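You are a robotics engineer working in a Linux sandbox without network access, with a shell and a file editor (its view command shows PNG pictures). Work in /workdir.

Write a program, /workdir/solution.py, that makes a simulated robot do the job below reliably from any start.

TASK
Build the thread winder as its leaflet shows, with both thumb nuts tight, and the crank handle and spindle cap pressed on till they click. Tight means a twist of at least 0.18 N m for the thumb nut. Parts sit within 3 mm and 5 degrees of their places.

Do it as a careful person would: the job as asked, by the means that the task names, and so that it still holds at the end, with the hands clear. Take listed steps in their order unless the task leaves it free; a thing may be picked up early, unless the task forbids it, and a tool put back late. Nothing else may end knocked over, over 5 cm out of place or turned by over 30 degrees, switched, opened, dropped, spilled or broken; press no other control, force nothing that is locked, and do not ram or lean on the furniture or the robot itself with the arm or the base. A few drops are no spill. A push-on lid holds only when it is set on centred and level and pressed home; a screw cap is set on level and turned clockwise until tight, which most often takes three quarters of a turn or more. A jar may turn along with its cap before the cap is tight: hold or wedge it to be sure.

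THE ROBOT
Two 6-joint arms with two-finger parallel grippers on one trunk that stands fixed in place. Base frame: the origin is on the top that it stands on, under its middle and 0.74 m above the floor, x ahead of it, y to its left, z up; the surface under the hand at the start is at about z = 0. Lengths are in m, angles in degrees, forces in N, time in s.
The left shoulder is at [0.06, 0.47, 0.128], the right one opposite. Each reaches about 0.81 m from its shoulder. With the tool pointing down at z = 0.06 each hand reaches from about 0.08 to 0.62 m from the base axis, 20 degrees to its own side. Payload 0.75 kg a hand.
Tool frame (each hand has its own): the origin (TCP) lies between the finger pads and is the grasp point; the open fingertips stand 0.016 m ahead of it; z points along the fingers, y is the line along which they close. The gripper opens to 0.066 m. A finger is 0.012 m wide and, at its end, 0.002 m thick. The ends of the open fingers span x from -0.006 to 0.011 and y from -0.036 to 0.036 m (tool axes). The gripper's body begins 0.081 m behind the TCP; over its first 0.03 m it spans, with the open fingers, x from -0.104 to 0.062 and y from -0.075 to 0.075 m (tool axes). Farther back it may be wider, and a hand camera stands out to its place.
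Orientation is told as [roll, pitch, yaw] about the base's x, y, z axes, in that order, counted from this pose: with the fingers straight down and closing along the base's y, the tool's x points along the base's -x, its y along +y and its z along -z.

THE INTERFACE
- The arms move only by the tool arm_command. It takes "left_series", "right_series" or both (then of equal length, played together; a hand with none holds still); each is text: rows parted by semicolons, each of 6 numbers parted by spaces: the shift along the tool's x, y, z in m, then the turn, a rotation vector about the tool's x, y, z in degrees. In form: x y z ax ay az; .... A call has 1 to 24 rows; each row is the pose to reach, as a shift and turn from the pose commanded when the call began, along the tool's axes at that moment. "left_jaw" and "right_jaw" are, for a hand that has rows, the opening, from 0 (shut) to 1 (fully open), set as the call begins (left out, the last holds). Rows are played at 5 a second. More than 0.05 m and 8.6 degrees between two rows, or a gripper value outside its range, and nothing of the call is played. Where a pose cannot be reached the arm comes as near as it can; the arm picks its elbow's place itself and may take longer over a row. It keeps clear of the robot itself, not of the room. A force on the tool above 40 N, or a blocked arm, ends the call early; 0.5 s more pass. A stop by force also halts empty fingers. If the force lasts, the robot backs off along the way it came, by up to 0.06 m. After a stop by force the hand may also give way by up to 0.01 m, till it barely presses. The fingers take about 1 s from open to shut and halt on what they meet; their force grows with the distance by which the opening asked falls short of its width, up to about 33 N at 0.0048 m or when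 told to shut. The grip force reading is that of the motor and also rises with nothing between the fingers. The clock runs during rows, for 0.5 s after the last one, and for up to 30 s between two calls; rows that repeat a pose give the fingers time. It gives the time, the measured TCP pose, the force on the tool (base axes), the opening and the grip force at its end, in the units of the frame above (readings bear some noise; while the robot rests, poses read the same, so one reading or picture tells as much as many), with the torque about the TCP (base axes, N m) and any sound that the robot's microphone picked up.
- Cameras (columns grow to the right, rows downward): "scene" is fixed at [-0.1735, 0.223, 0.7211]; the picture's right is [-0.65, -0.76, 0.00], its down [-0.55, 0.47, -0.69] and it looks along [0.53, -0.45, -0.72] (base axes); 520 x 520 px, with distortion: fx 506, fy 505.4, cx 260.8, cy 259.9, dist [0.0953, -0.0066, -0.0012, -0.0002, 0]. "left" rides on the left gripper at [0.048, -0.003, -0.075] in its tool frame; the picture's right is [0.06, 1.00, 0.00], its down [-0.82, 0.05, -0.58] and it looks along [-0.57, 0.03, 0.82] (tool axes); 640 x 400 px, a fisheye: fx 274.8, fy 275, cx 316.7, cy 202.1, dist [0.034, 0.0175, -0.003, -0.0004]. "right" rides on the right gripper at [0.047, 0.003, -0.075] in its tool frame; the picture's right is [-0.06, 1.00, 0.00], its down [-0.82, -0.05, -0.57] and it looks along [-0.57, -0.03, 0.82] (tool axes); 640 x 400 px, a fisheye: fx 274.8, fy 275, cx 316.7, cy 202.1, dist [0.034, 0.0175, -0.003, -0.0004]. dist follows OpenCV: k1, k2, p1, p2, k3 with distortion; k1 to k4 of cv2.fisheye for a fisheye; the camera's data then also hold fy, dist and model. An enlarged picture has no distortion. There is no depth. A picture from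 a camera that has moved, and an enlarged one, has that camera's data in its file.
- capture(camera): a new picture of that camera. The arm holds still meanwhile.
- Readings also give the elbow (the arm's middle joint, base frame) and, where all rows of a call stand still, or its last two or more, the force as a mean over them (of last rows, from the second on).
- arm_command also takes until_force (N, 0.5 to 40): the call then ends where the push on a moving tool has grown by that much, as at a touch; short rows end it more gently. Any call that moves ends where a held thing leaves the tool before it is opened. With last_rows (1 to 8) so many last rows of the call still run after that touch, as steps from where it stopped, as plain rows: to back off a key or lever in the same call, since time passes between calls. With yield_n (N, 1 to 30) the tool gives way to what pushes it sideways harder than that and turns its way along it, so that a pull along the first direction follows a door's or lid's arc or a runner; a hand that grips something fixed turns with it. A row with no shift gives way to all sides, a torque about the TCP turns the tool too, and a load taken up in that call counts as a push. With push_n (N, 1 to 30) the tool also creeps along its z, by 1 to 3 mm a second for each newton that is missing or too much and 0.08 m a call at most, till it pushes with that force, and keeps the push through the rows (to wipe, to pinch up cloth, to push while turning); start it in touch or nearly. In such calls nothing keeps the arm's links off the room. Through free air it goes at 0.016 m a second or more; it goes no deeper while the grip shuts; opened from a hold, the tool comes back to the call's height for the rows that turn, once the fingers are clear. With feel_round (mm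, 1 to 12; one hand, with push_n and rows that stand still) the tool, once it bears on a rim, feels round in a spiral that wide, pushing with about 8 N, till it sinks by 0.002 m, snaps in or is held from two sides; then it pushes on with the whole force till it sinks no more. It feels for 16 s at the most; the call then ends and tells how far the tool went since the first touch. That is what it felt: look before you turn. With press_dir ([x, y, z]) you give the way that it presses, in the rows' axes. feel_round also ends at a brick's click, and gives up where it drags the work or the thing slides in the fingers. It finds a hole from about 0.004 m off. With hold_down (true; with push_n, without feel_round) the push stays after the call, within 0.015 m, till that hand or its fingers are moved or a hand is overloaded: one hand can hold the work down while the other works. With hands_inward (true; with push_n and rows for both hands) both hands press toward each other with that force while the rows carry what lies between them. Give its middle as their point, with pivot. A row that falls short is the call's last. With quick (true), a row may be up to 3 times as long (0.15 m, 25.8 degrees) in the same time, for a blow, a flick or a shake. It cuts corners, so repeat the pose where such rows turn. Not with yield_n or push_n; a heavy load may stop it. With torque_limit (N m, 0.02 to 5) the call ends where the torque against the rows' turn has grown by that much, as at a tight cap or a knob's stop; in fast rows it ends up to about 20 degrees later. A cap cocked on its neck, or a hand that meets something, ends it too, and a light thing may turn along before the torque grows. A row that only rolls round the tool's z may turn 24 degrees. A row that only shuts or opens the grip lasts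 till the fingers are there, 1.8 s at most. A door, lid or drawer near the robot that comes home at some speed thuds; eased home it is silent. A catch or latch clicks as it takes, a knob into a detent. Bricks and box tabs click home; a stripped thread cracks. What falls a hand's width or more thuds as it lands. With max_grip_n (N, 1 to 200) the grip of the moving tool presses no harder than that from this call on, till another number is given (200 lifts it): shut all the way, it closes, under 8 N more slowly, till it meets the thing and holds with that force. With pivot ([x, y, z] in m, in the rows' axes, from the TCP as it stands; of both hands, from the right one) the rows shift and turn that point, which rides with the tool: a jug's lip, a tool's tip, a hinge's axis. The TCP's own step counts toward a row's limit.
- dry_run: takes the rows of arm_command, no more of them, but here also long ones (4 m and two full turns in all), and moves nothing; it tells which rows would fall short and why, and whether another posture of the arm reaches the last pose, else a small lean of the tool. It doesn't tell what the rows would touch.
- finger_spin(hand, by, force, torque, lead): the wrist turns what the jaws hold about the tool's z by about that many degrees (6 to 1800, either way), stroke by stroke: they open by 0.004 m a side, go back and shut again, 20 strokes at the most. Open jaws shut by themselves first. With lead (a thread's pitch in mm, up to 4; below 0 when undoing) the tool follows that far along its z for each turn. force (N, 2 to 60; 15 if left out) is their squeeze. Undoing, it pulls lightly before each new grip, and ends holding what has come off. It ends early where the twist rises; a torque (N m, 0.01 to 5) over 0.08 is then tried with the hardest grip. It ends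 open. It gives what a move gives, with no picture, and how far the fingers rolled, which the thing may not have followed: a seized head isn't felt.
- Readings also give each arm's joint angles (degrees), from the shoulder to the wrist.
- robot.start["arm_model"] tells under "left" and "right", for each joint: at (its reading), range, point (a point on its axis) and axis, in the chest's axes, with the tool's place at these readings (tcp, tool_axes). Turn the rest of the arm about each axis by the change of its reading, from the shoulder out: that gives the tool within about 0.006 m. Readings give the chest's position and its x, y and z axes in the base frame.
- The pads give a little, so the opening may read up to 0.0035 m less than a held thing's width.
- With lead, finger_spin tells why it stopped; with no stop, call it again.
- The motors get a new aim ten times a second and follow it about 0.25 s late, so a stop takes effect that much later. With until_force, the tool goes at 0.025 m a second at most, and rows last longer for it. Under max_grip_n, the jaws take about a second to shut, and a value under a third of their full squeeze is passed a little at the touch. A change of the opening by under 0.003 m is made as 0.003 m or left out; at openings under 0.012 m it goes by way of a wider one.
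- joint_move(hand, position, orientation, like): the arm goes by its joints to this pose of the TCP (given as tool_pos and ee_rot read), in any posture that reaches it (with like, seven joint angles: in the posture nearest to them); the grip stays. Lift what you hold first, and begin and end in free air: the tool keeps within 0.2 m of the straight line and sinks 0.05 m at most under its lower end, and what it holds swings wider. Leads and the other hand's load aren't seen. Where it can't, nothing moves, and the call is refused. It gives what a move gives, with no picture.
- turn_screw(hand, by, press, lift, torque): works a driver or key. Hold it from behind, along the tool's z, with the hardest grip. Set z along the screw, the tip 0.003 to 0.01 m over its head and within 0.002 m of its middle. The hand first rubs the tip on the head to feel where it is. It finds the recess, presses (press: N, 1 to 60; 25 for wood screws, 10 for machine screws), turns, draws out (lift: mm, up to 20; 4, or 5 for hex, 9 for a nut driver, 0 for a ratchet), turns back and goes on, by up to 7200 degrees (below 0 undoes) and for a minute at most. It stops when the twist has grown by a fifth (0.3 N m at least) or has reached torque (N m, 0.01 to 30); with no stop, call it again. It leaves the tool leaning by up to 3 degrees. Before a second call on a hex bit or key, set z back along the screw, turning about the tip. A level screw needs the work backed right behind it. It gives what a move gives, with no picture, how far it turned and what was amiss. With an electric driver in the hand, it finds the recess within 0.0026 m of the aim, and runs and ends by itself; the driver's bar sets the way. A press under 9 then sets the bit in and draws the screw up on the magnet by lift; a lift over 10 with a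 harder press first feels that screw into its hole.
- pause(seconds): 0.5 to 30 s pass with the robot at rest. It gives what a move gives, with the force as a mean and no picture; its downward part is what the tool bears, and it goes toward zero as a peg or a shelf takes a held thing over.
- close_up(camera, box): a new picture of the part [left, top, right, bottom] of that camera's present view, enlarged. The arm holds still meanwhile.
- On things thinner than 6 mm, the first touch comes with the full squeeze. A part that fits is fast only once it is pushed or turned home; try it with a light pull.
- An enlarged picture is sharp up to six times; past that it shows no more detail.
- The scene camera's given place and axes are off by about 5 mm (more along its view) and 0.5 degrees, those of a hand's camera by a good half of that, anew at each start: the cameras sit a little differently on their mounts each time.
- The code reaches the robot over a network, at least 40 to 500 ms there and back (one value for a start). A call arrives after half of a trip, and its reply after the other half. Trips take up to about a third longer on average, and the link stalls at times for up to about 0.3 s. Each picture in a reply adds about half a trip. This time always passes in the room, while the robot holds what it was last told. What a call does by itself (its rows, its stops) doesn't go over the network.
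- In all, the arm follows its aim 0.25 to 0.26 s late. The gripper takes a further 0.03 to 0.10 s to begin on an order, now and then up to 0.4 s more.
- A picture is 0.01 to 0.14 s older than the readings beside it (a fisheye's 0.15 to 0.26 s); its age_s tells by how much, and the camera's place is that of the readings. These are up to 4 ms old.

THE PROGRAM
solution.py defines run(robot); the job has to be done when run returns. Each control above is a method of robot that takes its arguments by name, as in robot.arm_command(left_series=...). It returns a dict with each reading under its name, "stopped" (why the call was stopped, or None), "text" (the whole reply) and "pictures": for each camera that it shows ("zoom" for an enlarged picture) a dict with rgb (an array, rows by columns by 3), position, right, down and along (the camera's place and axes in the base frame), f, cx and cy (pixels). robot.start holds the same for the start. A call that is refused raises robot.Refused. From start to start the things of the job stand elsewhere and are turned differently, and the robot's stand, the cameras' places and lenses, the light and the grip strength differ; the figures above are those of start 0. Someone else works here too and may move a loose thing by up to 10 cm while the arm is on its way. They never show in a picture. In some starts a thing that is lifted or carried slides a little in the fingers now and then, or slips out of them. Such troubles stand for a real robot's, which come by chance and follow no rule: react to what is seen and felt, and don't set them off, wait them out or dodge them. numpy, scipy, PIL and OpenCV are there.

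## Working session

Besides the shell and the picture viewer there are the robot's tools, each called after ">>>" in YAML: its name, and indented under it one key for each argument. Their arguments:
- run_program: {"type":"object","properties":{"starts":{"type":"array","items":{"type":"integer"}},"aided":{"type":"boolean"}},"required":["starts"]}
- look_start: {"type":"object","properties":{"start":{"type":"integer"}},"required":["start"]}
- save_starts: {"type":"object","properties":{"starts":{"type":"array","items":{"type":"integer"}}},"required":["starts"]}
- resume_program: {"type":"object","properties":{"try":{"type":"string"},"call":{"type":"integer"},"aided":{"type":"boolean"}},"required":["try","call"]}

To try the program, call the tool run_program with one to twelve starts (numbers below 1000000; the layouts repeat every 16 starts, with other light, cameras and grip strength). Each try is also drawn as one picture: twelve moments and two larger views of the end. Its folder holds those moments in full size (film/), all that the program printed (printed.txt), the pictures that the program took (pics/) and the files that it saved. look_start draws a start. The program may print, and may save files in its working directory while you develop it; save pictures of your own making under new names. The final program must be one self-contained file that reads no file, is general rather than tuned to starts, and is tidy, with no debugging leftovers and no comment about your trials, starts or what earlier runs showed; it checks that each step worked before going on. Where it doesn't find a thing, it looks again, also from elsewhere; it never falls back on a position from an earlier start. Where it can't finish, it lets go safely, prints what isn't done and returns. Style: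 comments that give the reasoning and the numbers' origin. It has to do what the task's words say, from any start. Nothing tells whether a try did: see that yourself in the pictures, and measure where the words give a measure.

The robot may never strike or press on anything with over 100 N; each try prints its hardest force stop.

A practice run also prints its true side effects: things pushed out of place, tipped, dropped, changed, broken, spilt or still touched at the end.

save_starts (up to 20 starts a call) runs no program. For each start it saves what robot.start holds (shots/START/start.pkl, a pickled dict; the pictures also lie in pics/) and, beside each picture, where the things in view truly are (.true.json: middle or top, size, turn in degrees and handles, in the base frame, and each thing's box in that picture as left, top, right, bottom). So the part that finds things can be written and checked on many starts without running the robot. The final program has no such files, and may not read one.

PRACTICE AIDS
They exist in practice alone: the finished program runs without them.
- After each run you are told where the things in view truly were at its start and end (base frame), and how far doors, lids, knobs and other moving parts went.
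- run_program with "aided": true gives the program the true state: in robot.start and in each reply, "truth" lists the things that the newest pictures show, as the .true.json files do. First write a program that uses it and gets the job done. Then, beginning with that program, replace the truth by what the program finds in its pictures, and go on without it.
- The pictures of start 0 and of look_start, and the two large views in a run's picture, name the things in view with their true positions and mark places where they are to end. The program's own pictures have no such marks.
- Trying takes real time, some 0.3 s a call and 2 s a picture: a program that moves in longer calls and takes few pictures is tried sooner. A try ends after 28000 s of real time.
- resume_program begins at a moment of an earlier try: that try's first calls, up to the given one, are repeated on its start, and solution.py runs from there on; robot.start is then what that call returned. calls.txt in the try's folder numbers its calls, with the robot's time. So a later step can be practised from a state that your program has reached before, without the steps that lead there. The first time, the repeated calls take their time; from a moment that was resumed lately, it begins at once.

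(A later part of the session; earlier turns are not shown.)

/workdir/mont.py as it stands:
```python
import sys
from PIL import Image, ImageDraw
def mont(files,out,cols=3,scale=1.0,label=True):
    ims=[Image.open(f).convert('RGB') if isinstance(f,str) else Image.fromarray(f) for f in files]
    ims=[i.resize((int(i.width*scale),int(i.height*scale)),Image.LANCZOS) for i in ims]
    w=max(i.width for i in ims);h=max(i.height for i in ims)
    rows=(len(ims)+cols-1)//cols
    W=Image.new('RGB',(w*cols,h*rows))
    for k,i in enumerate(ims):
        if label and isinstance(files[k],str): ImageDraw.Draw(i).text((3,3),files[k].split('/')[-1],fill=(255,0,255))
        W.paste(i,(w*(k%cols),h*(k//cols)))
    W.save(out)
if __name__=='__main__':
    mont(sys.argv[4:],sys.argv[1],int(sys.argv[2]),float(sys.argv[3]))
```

>>> run_program:
  starts: [188,189,190,191,192,193,194,195,196,197,198,199]

```text
start 188: the program ran to its end; ended at 1701 s after 1022 calls; force stops 0; side effects: none; picture: runs/059_start188/film.png
truly, at the start (base frame, m): winder base middle [0.266, -0.23, 0.033], turned -94.0 degrees; large red gear middle [0.241, -0.007, 0.026], turned -88.0 degrees; white gear middle [0.389, -0.048, 0.006], turned -110.0 degrees; green spindle gear middle [0.49, 0.038, 0.05], turned -101.0 degrees; bridge plate middle [0.378, -0.206, 0.014], turned -90.0 degrees; spacer sleeve middle [0.427, 0.041, 0.009], turned -68.0 degrees; spacer sleeve middle [0.379, 0.023, 0.009], turned -102.0 degrees; empty yellow core middle [0.267, -0.426, 0.031], turned -62.0 degrees; thread guide middle [0.409, -0.416, 0.036], turned -82.0 degrees; tension disc middle [0.456, -0.273, 0.005], turned -86.0 degrees; tension disc middle [0.454, -0.409, 0.005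], turned -111.0 degrees; teal thread spool middle [0.368, -0.529, 0.046], turned -53.0 degrees; thumb nut middle [0.44, -0.152, 0.007], turned 74.0 degrees; thumb nut middle [0.46, -0.214, 0.007], turned 92.0 degrees; crank handle middle [0.21, -0.443, 0.019], turned -111.0 degrees; spindle cap middle [0.32, -0.458, 0.008], turned 103.0 degrees
truly, at the end (base frame, m): winder base middle [0.266, -0.23, 0.033], turned -94.0 degrees; large red gear middle [0.271, -0.148, 0.044], turned -86.0 degrees; white gear middle [0.268, -0.208, 0.024], turned 97.0 degrees; green spindle gear middle [0.265, -0.25, 0.068], turned -108.0 degrees; bridge plate middle [0.268, -0.191, 0.037], turned -94.0 degrees; spacer sleeve middle [0.262, -0.288, 0.024], turned -67.0 degrees; spacer sleeve middle [0.275, -0.093, 0.024], turned 75.0 degrees; empty yellow core middle [0.265, -0.25, 0.076], turned -36.0 degrees; thread guide middle [0.218, -0.317, 0.052], turned 85.0 degrees; tension disc middle [0.221, -0.359, 0.03], turned 105.0 degrees; tension disc middle [0.221, -0.359, 0.021], turned 50.0 degrees; teal thread spool middle [0.288, -0.356, 0.062], turned -11.0 degrees; thumb nut middle [0.275, -0.094, 0.047], turned -74.0 degrees; thumb nut middle [0.262, -0.288, 0.047], turned -14.0 degrees; crank handle middle [0.272, -0.129, 0.078], turned -92.0 degrees; spindle cap middle [0.265, -0.25, 0.116], turned 130.0 degrees

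start 189: the program ran to its end; ended at 1656 s after 990 calls; force stops 0; side effects: none; picture: runs/059_start189/film.png
truly, at the start (base frame, m): winder base middle [0.238, -0.231, 0.033], turned -71.0 degrees; large red gear middle [0.166, 0.026, 0.026], turned -108.0 degrees; white gear middle [0.36, -0.019, 0.006], turned -83.0 degrees; green spindle gear middle [0.474, 0.069, 0.05], turned -108.0 degrees; bridge plate middle [0.39, -0.185, 0.014], turned -90.0 degrees; spacer sleeve middle [0.356, 0.064, 0.009], turned -107.0 degrees; spacer sleeve middle [0.417, -0.026, 0.009], turned -87.0 degrees; empty yellow core middle [0.282, -0.432, 0.031], turned -65.0 degrees; thread guide middle [0.458, -0.405, 0.036], turned -102.0 degrees; tension disc middle [0.456, -0.28, 0.005], turned -91.0 degrees; tension disc middle [0.343, -0.469, 0.005], turned -123.0 degrees; teal thread spool middle [0.419, -0.482, 0.046], turned -94.0 degrees; thumb nut middle [0.462, -0.157, 0.007], turned 85.0 degrees; thumb nut middle [0.408, -0.326, 0.007], turned 73.0 degrees; crank handle middle [0.203, -0.469, 0.019], turned -88.0 degrees; spindle cap middle [0.377, -0.415, 0.008], turned 77.0 degrees
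truly, at the end (base frame, m): winder base middle [0.238, -0.231, 0.033], turned -71.0 degrees; large red gear middle [0.212, -0.152, 0.044], turned -49.0 degrees; white gear middle [0.231, -0.21, 0.024], turned -150.0 degrees; green spindle gear middle [0.245, -0.25, 0.068], turned -86.0 degrees; bridge plate middle [0.226, -0.193, 0.037], turned -71.0 degrees; spacer sleeve middle [0.195, -0.101, 0.024], turned 152.0 degrees; spacer sleeve middle [0.257, -0.286, 0.024], turned -26.0 degrees; empty yellow core middle [0.245, -0.249, 0.076], turned -32.0 degrees; thread guide middle [0.227, -0.33, 0.052], turned -72.0 degrees; tension disc middle [0.247, -0.367, 0.03], turned 106.0 degrees; tension disc middle [0.247, -0.367, 0.021], turned -149.0 degrees; teal thread spool middle [0.307, -0.339, 0.062], turned -61.0 degrees; thumb nut middle [0.257, -0.285, 0.047], turned -174.0 degrees; thumb nut middle [0.194, -0.101, 0.047], turned 124.0 degrees; crank handle middle [0.206, -0.135, 0.078], turned -70.0 degrees; spindle cap middle [0.245, -0.25, 0.116], turned 93.0 degrees
thumb nut: the thumb nut slipped out of the fingers

start 190: the program ran to its end; ended at 1926 s after 1058 calls; force stops 0; side effects: none; picture: runs/059_start190/film.png
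truly, at the start (base frame, m): winder base middle [0.223, -0.222, 0.033], turned -103.0 degrees; large red gear middle [0.141, 0.027, 0.026], turned -102.0 degrees; white gear middle [0.291, 0.028, 0.006], turned -59.0 degrees; green spindle gear middle [0.426, 0.08, 0.05], turned -72.0 degrees; bridge plate middle [0.381, -0.194, 0.014], turned -81.0 degrees; spacer sleeve middle [0.391, 0.011, 0.009], turned -83.0 degrees; spacer sleeve middle [0.454, -0.058, 0.009], turned -92.0 degrees; empty yellow core middle [0.258, -0.429, 0.031], turned -71.0 degrees; thread guide middle [0.379, -0.451, 0.036], turned -114.0 degrees; tension disc middle [0.455, -0.293, 0.005], turned -94.0 degrees; tension disc middle [0.459, -0.244, 0.005], turned -93.0 degrees; teal thread spool middle [0.371, -0.363, 0.046], turned -81.0 degrees; thumb nut middle [0.456, -0.139, 0.007], turned 99.0 degrees; thumb nut middle [0.452, -0.192, 0.007], turned 85.0 degrees; crank handle middle [0.183, -0.458, 0.019], turned -95.0 degrees; spindle cap middle [0.278, -0.532, 0.008], turned 88.0 degrees
truly, at the end (base frame, m): winder base middle [0.223, -0.222, 0.033], turned -103.0 degrees; large red gear middle [0.242, -0.141, 0.044], turned -66.0 degrees; white gear middle [0.228, -0.2, 0.024], turned 133.0 degrees; green spindle gear middle [0.219, -0.241, 0.068], turned -59.0 degrees; bridge plate middle [0.232, -0.183, 0.037], turned -103.0 degrees; spacer sleeve middle [0.254, -0.088, 0.024], turned 83.0 degrees; spacer sleeve middle [0.21, -0.278, 0.024], turned -91.0 degrees; empty yellow core middle [0.219, -0.24, 0.076], turned -24.0 degrees; thread guide middle [0.162, -0.3, 0.052], turned -102.0 degrees; tension disc middle [0.158, -0.342, 0.021], turned 133.0 degrees; tension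 disc middle [0.158, -0.342, 0.03], turned 88.0 degrees; teal thread spool middle [0.224, -0.349, 0.062], turned -65.0 degrees; thumb nut middle [0.21, -0.278, 0.047], turned -43.0 degrees; thumb nut middle [0.254, -0.088, 0.047], turned -28.0 degrees; crank handle middle [0.246, -0.123, 0.078], turned -104.0 degrees; spindle cap middle [0.219, -0.241, 0.116], turned 149.0 degrees
sleeve: the sleeve is not where it should be

start 191: the program ran to its end; ended at 1786 s after 1106 calls; force stops 0; side effects: none; picture: runs/059_start191/film.png
truly, at the start (base frame, m): winder base middle [0.22, -0.219, 0.033], turned -108.0 degrees; large red gear middle [0.243, 0.033, 0.026], turned -104.0 degrees; white gear middle [0.39, -0.024, 0.006], turned -99.0 degrees; green spindle gear middle [0.407, 0.046, 0.05], turned -103.0 degrees; bridge plate middle [0.376, -0.251, 0.014], turned -85.0 degrees; spacer sleeve middle [0.473, 0.024, 0.009], turned -89.0 degrees; spacer sleeve middle [0.455, -0.077, 0.009], turned -91.0 degrees; empty yellow core middle [0.233, -0.422, 0.031], turned -68.0 degrees; thread guide middle [0.354, -0.437, 0.036], turned -98.0 degrees; tension disc middle [0.454, -0.264, 0.005], turned -79.0 degrees; tension disc middle [0.455, -0.315, 0.005], turned -86.0 degrees; teal thread spool middle [0.411, -0.42, 0.046], turned -95.0 degrees; thumb nut middle [0.382, -0.094, 0.007], turned 115.0 degrees; thumb nut middle [0.44, -0.123, 0.007], turned 108.0 degrees; crank handle middle [0.204, -0.497, 0.019], turned -76.0 degrees; spindle cap middle [0.33, -0.489, 0.008], turned 66.0 degrees
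truly, at the end (base frame, m): winder base middle [0.22, -0.219, 0.033], turned -108.0 degrees; large red gear middle [0.245, -0.141, 0.044], turned -112.0 degrees; white gear middle [0.227, -0.198, 0.024], turned 104.0 degrees; green spindle gear middle [0.214, -0.238, 0.068], turned -92.0 degrees; bridge plate middle [0.232, -0.181, 0.037], turned -108.0 degrees; spacer sleeve middle [0.202, -0.274, 0.024], turned -46.0 degrees; spacer sleeve middle [0.262, -0.09, 0.024], turned -109.0 degrees; empty yellow core middle [0.214, -0.238, 0.076], turned -26.0 degrees; thread guide middle [0.152, -0.292, 0.052], turned -107.0 degrees; tension disc middle [0.145, -0.334, 0.021], turned 80.0 degrees; tension disc middle [0.145, -0.334, 0.03], turned -134.0 degrees; teal thread spool middle [0.211, -0.346, 0.062], turned -69.0 degrees; thumb nut middle [0.262, -0.089, 0.047], turned 122.0 degrees; thumb nut middle [0.202, -0.274, 0.047], turned 24.0 degrees; crank handle middle [0.251, -0.123, 0.078], turned -108.0 degrees; spindle cap middle [0.214, -0.238, 0.116], turned -133.0 degrees
sleeve: the sleeve has shifted too far in the fingers

start 192: the program ran to its end; ended at 1813 s after 976 calls; force stops 0; side effects: none; picture: runs/059_start192/film.png
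truly, at the start (base frame, m): winder base middle [0.246, -0.223, 0.033], turned -101.0 degrees; large red gear middle [0.157, 0.03, 0.026], turned -95.0 degrees; white gear middle [0.327, 0.009, 0.006], turned -65.0 degrees; green spindle gear middle [0.442, 0.055, 0.05], turned -77.0 degrees; bridge plate middle [0.389, -0.218, 0.014], turned -87.0 degrees; spacer sleeve middle [0.363, -0.074, 0.009], turned -73.0 degrees; spacer sleeve middle [0.388, 0.004, 0.009], turned -67.0 degrees; empty yellow core middle [0.266, -0.422, 0.031], turned -99.0 degrees; thread guide middle [0.365, -0.382, 0.036], turned -119.0 degrees; tension disc middle [0.454, -0.262, 0.005], turned -91.0 degrees; tension disc middle [0.375, -0.466, 0.005], turned -123.0 degrees; teal thread spool middle [0.453, -0.486, 0.046], turned -101.0 degrees; thumb nut middle [0.411, -0.051, 0.007], turned 81.0 degrees; thumb nut middle [0.452, -0.197, 0.007], turned 90.0 degrees; crank handle middle [0.218, -0.508, 0.019], turned -63.0 degrees; spindle cap middle [0.197, -0.446, 0.008], turned 109.0 degrees
truly, at the end (base frame, m): winder base middle [0.246, -0.223, 0.033], turned -101.0 degrees; large red gear middle [0.263, -0.141, 0.044], turned -46.0 degrees; white gear middle [0.251, -0.2, 0.024], turned 134.0 degrees; green spindle gear middle [0.242, -0.242, 0.068], turned -85.0 degrees; bridge plate middle [0.254, -0.183, 0.037], turned -102.0 degrees; spacer sleeve middle [0.273, -0.088, 0.024], turned -56.0 degrees; spacer sleeve middle [0.235, -0.279, 0.024], turned -53.0 degrees; empty yellow core middle [0.243, -0.242, 0.076], turned -66.0 degrees; thread guide middle [0.187, -0.302, 0.052], turned 79.0 degrees; tension disc middle [0.185, -0.345, 0.03], turned 76.0 degrees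; tension disc middle [0.185, -0.345, 0.021], turned 78.0 degrees; teal thread spool middle [0.251, -0.35, 0.062], turned -25.0 degrees; thumb nut middle [0.273, -0.088, 0.047], turned -93.0 degrees; thumb nut middle [0.235, -0.279, 0.047], turned -39.0 degrees; crank handle middle [0.267, -0.123, 0.078], turned -103.0 degrees; spindle cap middle [0.242, -0.242, 0.116], turned 139.0 degrees
tension disc: the tension disc slipped out of the fingers

start 193: the program ran to its end; ended at 1620 s after 922 calls; force stops 0; side effects: none; picture: runs/059_start193/film.png
truly, at the start (base frame, m): winder base middle [0.232, -0.229, 0.033], turned -86.0 degrees; large red gear middle [0.237, 0.024, 0.026], turned -104.0 degrees; white gear middle [0.374, 0.034, 0.006], turned -97.0 degrees; green spindle gear middle [0.447, 0.041, 0.05], turned -57.0 degrees; bridge plate middle [0.355, -0.206, 0.014], turned -91.0 degrees; spacer sleeve middle [0.372, -0.061, 0.009], turned -96.0 degrees; spacer sleeve middle [0.453, -0.026, 0.009], turned -95.0 degrees; empty yellow core middle [0.388, -0.411, 0.031], turned -66.0 degrees; thread guide middle [0.329, -0.429, 0.036], turned -60.0 degrees; tension disc middle [0.393, -0.352, 0.005], turned -89.0 degrees; tension disc middle [0.439, -0.303, 0.005], turned -105.0 degrees; teal thread spool middle [0.34, -0.535, 0.046], turned -123.0 degrees; thumb nut middle [0.414, -0.104, 0.007], turned 96.0 degrees; thumb nut middle [0.456, -0.207, 0.007], turned 106.0 degrees; crank handle middle [0.115, -0.337, 0.019], turned -62.0 degrees; spindle cap middle [0.262, -0.494, 0.008], turned 117.0 degrees
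truly, at the end (base frame, m): winder base middle [0.232, -0.229, 0.033], turned -86.0 degrees; large red gear middle [0.226, -0.147, 0.044], turned -123.0 degrees; white gear middle [0.23, -0.207, 0.024], turned 128.0 degrees; green spindle gear middle [0.234, -0.249, 0.068], turned -71.0 degrees; bridge plate middle [0.23, -0.189, 0.037], turned -86.0 degrees; spacer sleeve middle [0.222, -0.093, 0.024], turned -59.0 degrees; spacer sleeve middle [0.236, -0.286, 0.024], turned -75.0 degrees; empty yellow core middle [0.234, -0.248, 0.076], turned -30.0 degrees; thread guide middle [0.197, -0.322, 0.052], turned 94.0 degrees; tension disc middle [0.206, -0.363, 0.021], turned -128.0 degrees; tension disc middle [0.206, -0.363, 0.03], turned 172.0 degrees; teal thread spool middle [0.271, -0.351, 0.062], turned -72.0 degrees; thumb nut middle [0.222, -0.093, 0.047], turned 54.0 degrees; thumb nut middle [0.236, -0.287, 0.047], turned -5.0 degrees; crank handle middle [0.225, -0.128, 0.078], turned -87.0 degrees; spindle cap middle [0.234, -0.249, 0.116], turned 77.0 degrees

start 194: the program ran to its end; ended at 1878 s after 1017 calls; force stops 0; side effects: none; picture: runs/059_start194/film.png
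truly, at the start (base frame, m): winder base middle [0.25, -0.224, 0.033], turned -82.0 degrees; large red gear middle [0.239, 0.011, 0.026], turned -89.0 degrees; white gear middle [0.361, 0.005, 0.006], turned -87.0 degrees; green spindle gear middle [0.431, 0.037, 0.05], turned -97.0 degrees; bridge plate middle [0.381, -0.154, 0.014], turned -91.0 degrees; spacer sleeve middle [0.442, -0.032, 0.009], turned -100.0 degrees; spacer sleeve middle [0.473, -0.086, 0.009], turned -97.0 degrees; empty yellow core middle [0.317, -0.421, 0.031], turned -110.0 degrees; thread guide middle [0.341, -0.495, 0.036], turned -82.0 degrees; tension disc middle [0.395, -0.373, 0.005], turned -95.0 degrees; tension disc middle [0.433, -0.313, 0.005], turned -97.0 degrees; teal thread spool middle [0.464, -0.412, 0.046], turned -82.0 degrees; thumb nut middle [0.468, -0.125, 0.007], turned 88.0 degrees; thumb nut middle [0.457, -0.194, 0.007], turned 104.0 degrees; crank handle middle [0.197, -0.502, 0.019], turned -86.0 degrees; spindle cap middle [0.263, -0.465, 0.008], turned 91.0 degrees
truly, at the end (base frame, m): winder base middle [0.25, -0.224, 0.033], turned -81.0 degrees; large red gear middle [0.238, -0.142, 0.044], turned -104.0 degrees; white gear middle [0.247, -0.202, 0.024], turned 110.0 degrees; green spindle gear middle [0.253, -0.244, 0.068], turned -96.0 degrees; bridge plate middle [0.244, -0.185, 0.037], turned -82.0 degrees; spacer sleeve middle [0.23, -0.089, 0.024], turned 163.0 degrees; spacer sleeve middle [0.259, -0.281, 0.024], turned -88.0 degrees; empty yellow core middle [0.254, -0.244, 0.076], turned -71.0 degrees; thread guide middle [0.222, -0.32, 0.052], turned -81.0 degrees; tension disc middle [0.235, -0.36, 0.021], turned 137.0 degrees;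 tension disc middle [0.235, -0.36, 0.03], turned -179.0 degrees; teal thread spool middle [0.299, -0.342, 0.062], turned -14.0 degrees; thumb nut middle [0.259, -0.281, 0.047], turned -5.0 degrees; thumb nut middle [0.229, -0.089, 0.047], turned 118.0 degrees; crank handle middle [0.235, -0.124, 0.078], turned -82.0 degrees; spindle cap middle [0.253, -0.244, 0.116], turned 144.0 degrees

start 195: the program ran to its end; ended at 1722 s after 1015 calls; force stops 0; side effects: none; picture: runs/059_start195/film.png
truly, at the start (base frame, m): winder base middle [0.243, -0.222, 0.033], turned -79.0 degrees; large red gear middle [0.212, 0.0, 0.026], turned -92.0 degrees; white gear middle [0.326, 0.007, 0.006], turned -70.0 degrees; green spindle gear middle [0.463, 0.077, 0.05], turned -59.0 degrees; bridge plate middle [0.399, -0.163, 0.014], turned -88.0 degrees; spacer sleeve middle [0.443, 0.008, 0.009], turned -127.0 degrees; spacer sleeve middle [0.478, -0.071, 0.009], turned -88.0 degrees; empty yellow core middle [0.194, -0.469, 0.031], turned -69.0 degrees; thread guide middle [0.409, -0.462, 0.036], turned -76.0 degrees; tension disc middle [0.467, -0.251, 0.005], turned -77.0 degrees; tension disc middle [0.469, -0.402, 0.005], turned -98.0 degrees; teal thread spool middle [0.379, -0.342, 0.046], turned -54.0 degrees; thumb nut middle [0.464, -0.15, 0.007], turned 81.0 degrees; thumb nut middle [0.472, -0.197, 0.007], turned 87.0 degrees; crank handle middle [0.339, -0.505, 0.019], turned -125.0 degrees; spindle cap middle [0.315, -0.43, 0.008], turned 52.0 degrees
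truly, at the end (base frame, m): winder base middle [0.243, -0.222, 0.033], turned -79.0 degrees; large red gear middle [0.228, -0.14, 0.044], turned -101.0 degrees; white gear middle [0.239, -0.2, 0.024], turned 157.0 degrees; green spindle gear middle [0.247, -0.241, 0.068], turned -65.0 degrees; bridge plate middle [0.236, -0.183, 0.037], turned -79.0 degrees; spacer sleeve middle [0.218, -0.087, 0.024], turned 138.0 degrees; spacer sleeve middle [0.254, -0.279, 0.024], turned -4.0 degrees; empty yellow core middle [0.247, -0.241, 0.076], turned -14.0 degrees; thread guide middle [0.219, -0.318, 0.052], turned -79.0 degrees; tension disc middle [0.233, -0.358, 0.021], turned -97.0 degrees; tension disc middle [0.233, -0.358, 0.03], turned -177.0 degrees; teal thread spool middle [0.296, -0.338, 0.062], turned -44.0 degrees; thumb nut middle [0.218, -0.087, 0.047], turned 30.0 degrees; thumb nut middle [0.254, -0.278, 0.047], turned -58.0 degrees; crank handle middle [0.225, -0.122, 0.078], turned -81.0 degrees; spindle cap middle [0.247, -0.241, 0.116], turned 136.0 degrees
thumb nut: the thumb nut slipped out of the fingers

start 196: the program ran to its end; ended at 1531 s after 947 calls; force stops 0; side effects: none; picture: runs/059_start196/film.png
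truly, at the start (base frame, m): winder base middle [0.26, -0.235, 0.033], turned -95.0 degrees; large red gear middle [0.213, -0.01, 0.026], turned -105.0 degrees; white gear middle [0.388, 0.006, 0.006], turned -82.0 degrees; green spindle gear middle [0.469, 0.069, 0.05], turned -88.0 degrees; bridge plate middle [0.389, -0.2, 0.014], turned -86.0 degrees; spacer sleeve middle [0.453, -0.009, 0.009], turned -83.0 degrees; spacer sleeve middle [0.33, -0.028, 0.009], turned -56.0 degrees; empty yellow core middle [0.294, -0.457, 0.031], turned -91.0 degrees; thread guide middle [0.421, -0.404, 0.036], turned -55.0 degrees; tension disc middle [0.374, -0.357, 0.005], turned -105.0 degrees; tension disc middle [0.45, -0.34, 0.005], turned -95.0 degrees; teal thread spool middle [0.401, -0.487, 0.046], turned -80.0 degrees; thumb nut middle [0.453, -0.119, 0.007], turned 92.0 degrees; thumb nut middle [0.462, -0.187, 0.007], turned 88.0 degrees; crank handle middle [0.229, -0.479, 0.019], turned -70.0 degrees; spindle cap middle [0.365, -0.413, 0.008], turned 80.0 degrees
truly, at the end (base frame, m): winder base middle [0.26, -0.235, 0.033], turned -95.0 degrees; large red gear middle [0.267, -0.153, 0.044], turned -117.0 degrees; white gear middle [0.262, -0.213, 0.024], turned 119.0 degrees; green spindle gear middle [0.258, -0.255, 0.068], turned -80.0 degrees; bridge plate middle [0.263, -0.195, 0.037], turned -95.0 degrees; spacer sleeve middle [0.255, -0.292, 0.024], turned -72.0 degrees; empty yellow core middle [0.258, -0.254, 0.076], turned -50.0 degrees; thread guide middle [0.211, -0.321, 0.052], turned 84.0 degrees; tension disc middle [0.213, -0.363, 0.021], turned -124.0 degrees; tension disc middle [0.213, -0.363, 0.03], turned -9.0 degrees; teal thread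 spool middle [0.28, -0.361, 0.062], turned -54.0 degrees; thumb nut middle [0.271, -0.099, 0.047], turned -106.0 degrees; thumb nut middle [0.255, -0.292, 0.047], turned -18.0 degrees; crank handle middle [0.268, -0.134, 0.078], turned -95.0 degrees; spindle cap middle [0.258, -0.255, 0.116], turned 121.0 degrees; loom base middle [0.27, 0.43, 0.024], turned -90.0 degrees

start 197: the program ran to its end; ended at 1812 s after 986 calls; force stops 0; side effects: none; picture: runs/059_start197/film.png
truly, at the start (base frame, m): winder base middle [0.238, -0.232, 0.033], turned -95.0 degrees; large red gear middle [0.231, 0.021, 0.026], turned -97.0 degrees; white gear middle [0.389, -0.024, 0.006], turned -114.0 degrees; green spindle gear middle [0.373, 0.077, 0.05], turned -86.0 degrees; bridge plate middle [0.372, -0.196, 0.014], turned -92.0 degrees; spacer sleeve middle [0.461, -0.011, 0.009], turned -93.0 degrees; spacer sleeve middle [0.323, 0.022, 0.009], turned -103.0 degrees; empty yellow core middle [0.256, -0.452, 0.031], turned -92.0 degrees; thread guide middle [0.353, -0.374, 0.036], turned -102.0 degrees; tension disc middle [0.44, -0.289, 0.005], turned -81.0 degrees; tension disc middle [0.383, -0.458, 0.005], turned -112.0 degrees; teal thread spool middle [0.411, -0.403, 0.046], turned -93.0 degrees; thumb nut middle [0.459, -0.131, 0.007], turned 92.0 degrees; thumb nut middle [0.448, -0.219, 0.007], turned 93.0 degrees; crank handle middle [0.186, -0.486, 0.019], turned -117.0 degrees; spindle cap middle [0.3, -0.507, 0.008], turned 79.0 degrees
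truly, at the end (base frame, m): winder base middle [0.238, -0.233, 0.033], turned -95.0 degrees; large red gear middle [0.245, -0.15, 0.044], turned -103.0 degrees; white gear middle [0.24, -0.21, 0.024], turned 96.0 degrees; green spindle gear middle [0.236, -0.252, 0.068], turned -108.0 degrees; bridge plate middle [0.241, -0.193, 0.037], turned -95.0 degrees; spacer sleeve middle [0.233, -0.289, 0.024], turned -22.0 degrees; spacer sleeve middle [0.249, -0.096, 0.024], turned -77.0 degrees; empty yellow core middle [0.236, -0.252, 0.076], turned -36.0 degrees; thread guide middle [0.188, -0.318, 0.052], turned -96.0 degrees; tension disc middle [0.191, -0.361, 0.03], turned -175.0 degrees; tension disc middle [0.191, -0.361, 0.021], turned 155.0 degrees; teal thread spool middle [0.257, -0.359, 0.062], turned -82.0 degrees; thumb nut middle [0.233, -0.29, 0.047], turned -44.0 degrees; thumb nut middle [0.25, -0.096, 0.047], turned -160.0 degrees; crank handle middle [0.246, -0.132, 0.078], turned -94.0 degrees; spindle cap middle [0.236, -0.252, 0.116], turned 135.0 degrees

start 198: the program ran to its end; ended at 1660 s after 961 calls; force stops 0; side effects: none; picture: runs/059_start198/film.png
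truly, at the start (base frame, m): winder base middle [0.231, -0.204, 0.033], turned -85.0 degrees; large red gear middle [0.151, 0.032, 0.026], turned -123.0 degrees; white gear middle [0.28, 0.025, 0.006], turned -119.0 degrees; green spindle gear middle [0.435, 0.04, 0.05], turned -94.0 degrees; bridge plate middle [0.374, -0.184, 0.014], turned -102.0 degrees; spacer sleeve middle [0.346, 0.045, 0.009], turned -96.0 degrees; spacer sleeve middle [0.431, -0.035, 0.009], turned -112.0 degrees; empty yellow core middle [0.317, -0.399, 0.031], turned -97.0 degrees; thread guide middle [0.338, -0.446, 0.036], turned -77.0 degrees; tension disc middle [0.463, -0.259, 0.005], turned -92.0 degrees; tension disc middle [0.374, -0.392, 0.005], turned -104.0 degrees; teal thread spool middle [0.438, -0.442, 0.046], turned -123.0 degrees; thumb nut middle [0.462, -0.142, 0.007], turned 88.0 degrees; thumb nut middle [0.448, -0.212, 0.007], turned 96.0 degrees; crank handle middle [0.191, -0.436, 0.019], turned -101.0 degrees; spindle cap middle [0.263, -0.438, 0.008], turned 64.0 degrees
truly, at the end (base frame, m): winder base middle [0.231, -0.203, 0.033], turned -85.0 degrees; large red gear middle [0.224, -0.121, 0.044], turned -61.0 degrees; white gear middle [0.23, -0.181, 0.024], turned 84.0 degrees; green spindle gear middle [0.233, -0.223, 0.068], turned -100.0 degrees; bridge plate middle [0.228, -0.163, 0.037], turned -85.0 degrees; spacer sleeve middle [0.22, -0.066, 0.024], turned 148.0 degrees; spacer sleeve middle [0.236, -0.26, 0.024], turned -79.0 degrees; empty yellow core middle [0.233, -0.223, 0.076], turned -2.0 degrees; thread guide middle [0.197, -0.296, 0.052], turned 96.0 degrees; tension disc middle [0.206, -0.338, 0.03], turned 91.0 degrees; tension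 disc middle [0.207, -0.338, 0.021], turned 141.0 degrees; teal thread spool middle [0.272, -0.325, 0.062], turned -88.0 degrees; thumb nut middle [0.236, -0.261, 0.047], turned -25.0 degrees; thumb nut middle [0.22, -0.067, 0.047], turned 118.0 degrees; crank handle middle [0.223, -0.102, 0.078], turned -86.0 degrees; spindle cap middle [0.233, -0.223, 0.116], turned 96.0 degrees

start 199: the program ran to its end; ended at 1774 s after 1091 calls; force stops 0; side effects: none; picture: runs/059_start199/film.png
truly, at the start (base frame, m): winder base middle [0.221, -0.215, 0.033], turned -75.0 degrees; large red gear middle [0.196, 0.023, 0.026], turned -99.0 degrees; white gear middle [0.336, 0.014, 0.006], turned -100.0 degrees; green spindle gear middle [0.446, 0.086, 0.05], turned -78.0 degrees; bridge plate middle [0.385, -0.201, 0.014], turned -99.0 degrees; spacer sleeve middle [0.433, -0.039, 0.009], turned -102.0 degrees; spacer sleeve middle [0.396, -0.051, 0.009], turned -99.0 degrees; empty yellow core middle [0.414, -0.406, 0.031], turned -93.0 degrees; thread guide middle [0.339, -0.451, 0.036], turned -107.0 degrees; tension disc middle [0.395, -0.347, 0.005], turned -113.0 degrees; tension disc middle [0.463, -0.389, 0.005], turned -82.0 degrees; teal thread spool middle [0.43, -0.473, 0.046], turned -95.0 degrees; thumb nut middle [0.456, -0.149, 0.007], turned 75.0 degrees; thumb nut middle [0.46, -0.206, 0.007], turned 76.0 degrees; crank handle middle [0.226, -0.44, 0.019], turned -76.0 degrees; spindle cap middle [0.296, -0.492, 0.008], turned 86.0 degrees
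truly, at the end (base frame, m): winder base middle [0.221, -0.215, 0.033], turned -75.0 degrees; large red gear middle [0.2, -0.135, 0.044], turned -112.0 degrees; white gear middle [0.216, -0.193, 0.024], turned 116.0 degrees; green spindle gear middle [0.226, -0.234, 0.068], turned -62.0 degrees; bridge plate middle [0.211, -0.177, 0.037], turned -75.0 degrees; spacer sleeve middle [0.236, -0.271, 0.024], turned -74.0 degrees; spacer sleeve middle [0.187, -0.082, 0.024], turned -40.0 degrees; empty yellow core middle [0.227, -0.234, 0.076], turned -112.0 degrees; thread guide middle [0.204, -0.312, 0.052], turned -75.0 degrees; tension disc middle [0.22, -0.352, 0.021], turned -144.0 degrees; tension disc middle [0.22, -0.352, 0.03], turned -173.0 degrees; teal thread spool middle [0.282, -0.327, 0.062], turned -66.0 degrees; thumb nut middle [0.186, -0.082, 0.047], turned -175.0 degrees; thumb nut middle [0.236, -0.271, 0.047], turned -31.0 degrees; crank handle middle [0.196, -0.117, 0.078], turned -78.0 degrees; spindle cap middle [0.226, -0.234, 0.116], turned 71.0 degrees
thumb nut: the thumb nut slipped out of the fingers
```

View /workdir/runs/059_start196/film.png

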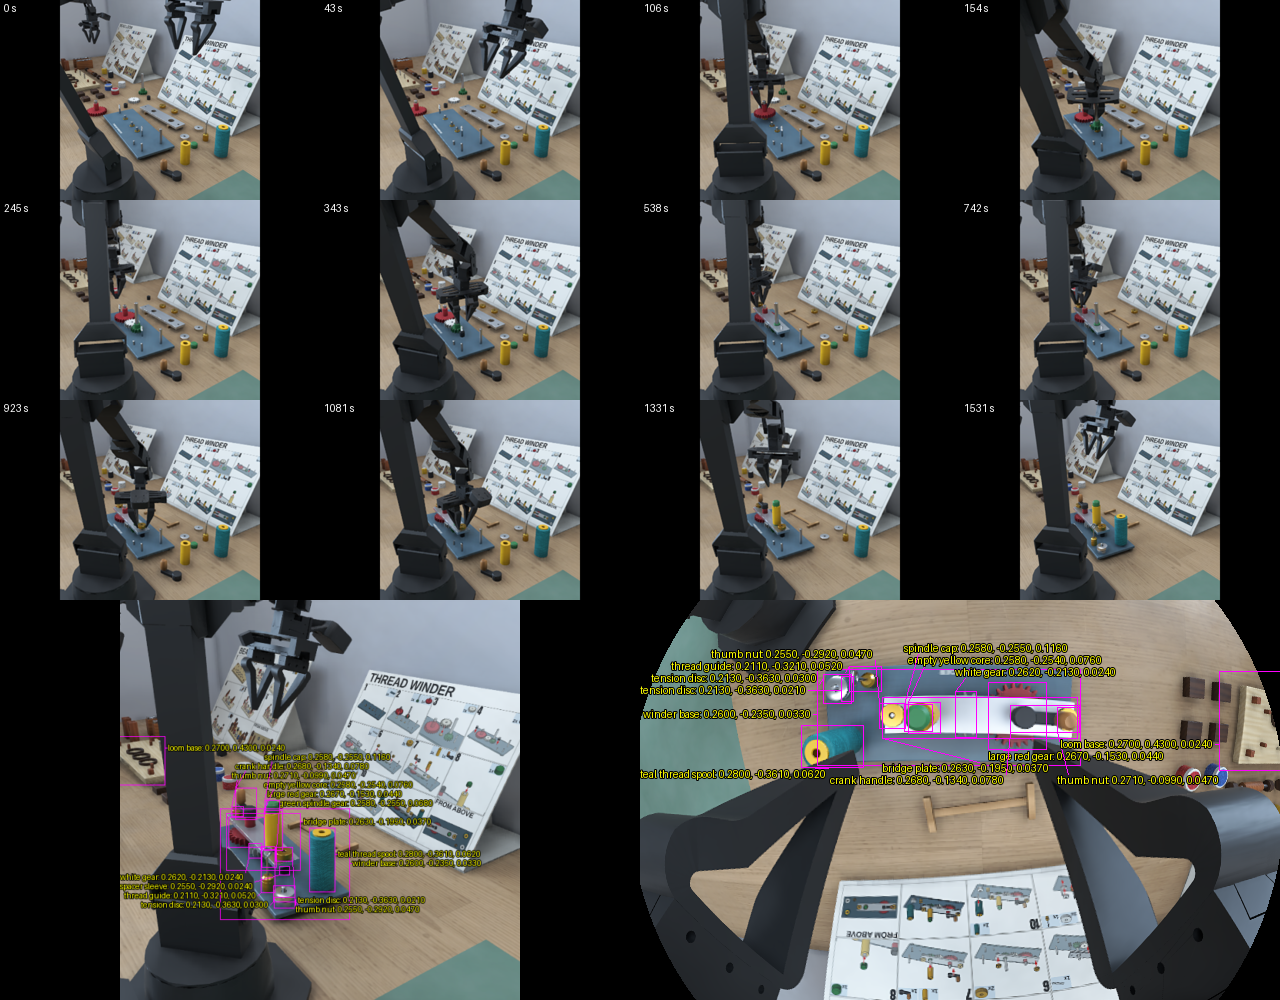

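```bash
cd /workdir; ls runs/059_start196 runs/059_start196/film; cat runs/059_start196/printed.txt; ls runs/059_start196/pics | wc -l; head -5 runs/059_start196/calls.txt
```

```text
runs/059_start196:
calls.txt
film
film.png
pics
printed.txt
solution.py

runs/059_start196/film:
00_0s.png
01_43s.png
02_106s.png
03_154s.png
04_245s.png
05_343s.png
06_538s.png
07_742s.png
08_923s.png
09_1081s.png
10_1331s.png
11_1531s.png
270
1 1.4 s joint_move
2 2.9 s joint_move
3 4.0 s pause
4 4.1 s close_up
5 5.2 s pause
```

```bash
cd /workdir && ls runs/059_start196/pics/*_right.png | sed -n '14,40p' | xargs -n1 basename | tr '\n' ' '; python3 mont.py /tmp/a.png 3 0.7 $(ls runs/059_start196/pics/*_right.png | sed -n '15,20p')
```

```text
152_right.png 171_right.png 187_right.png 224_right.png 239_right.png 268_right.png 271_right.png 288_right.png 305_right.png 327_right.png 348_right.png 351_right.png 523_right.png 542_right.png 557_right.png 731_right.png 746_right.png 774_right.png 789_right.png 811_right.png 823_right.png 838_right.png 841_right.png 858_right.png 870_right.png 884_right.png 901_right.png 
```

View /tmp/a.png

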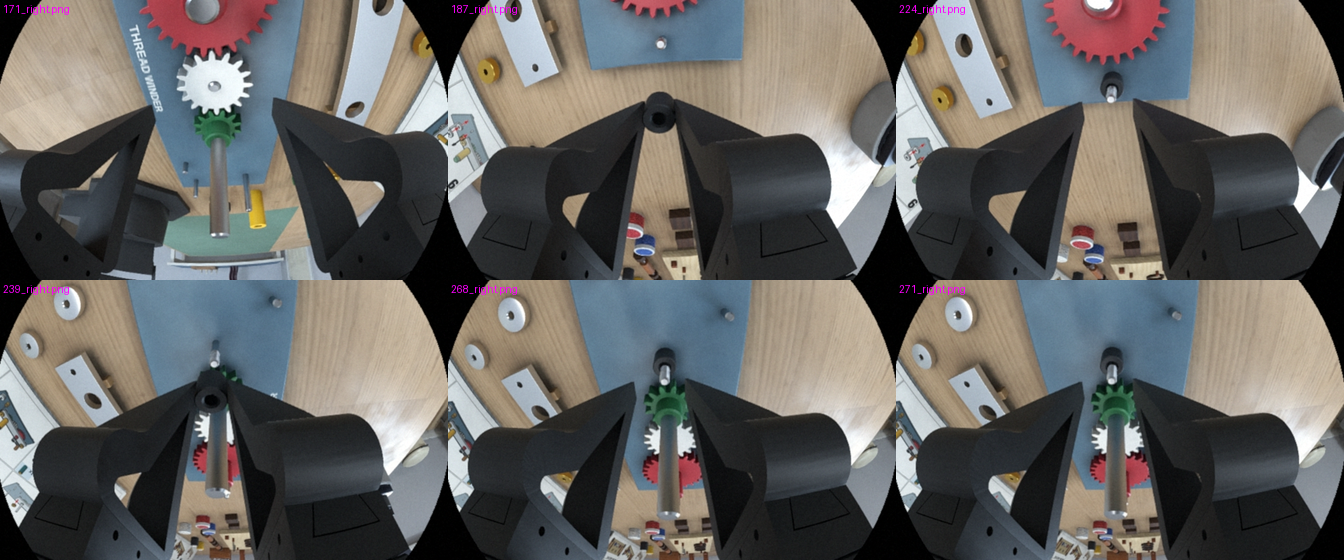

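```bash
cd /workdir
cmp solution.py dev/solution_059.py
```

```text
(no output)
```

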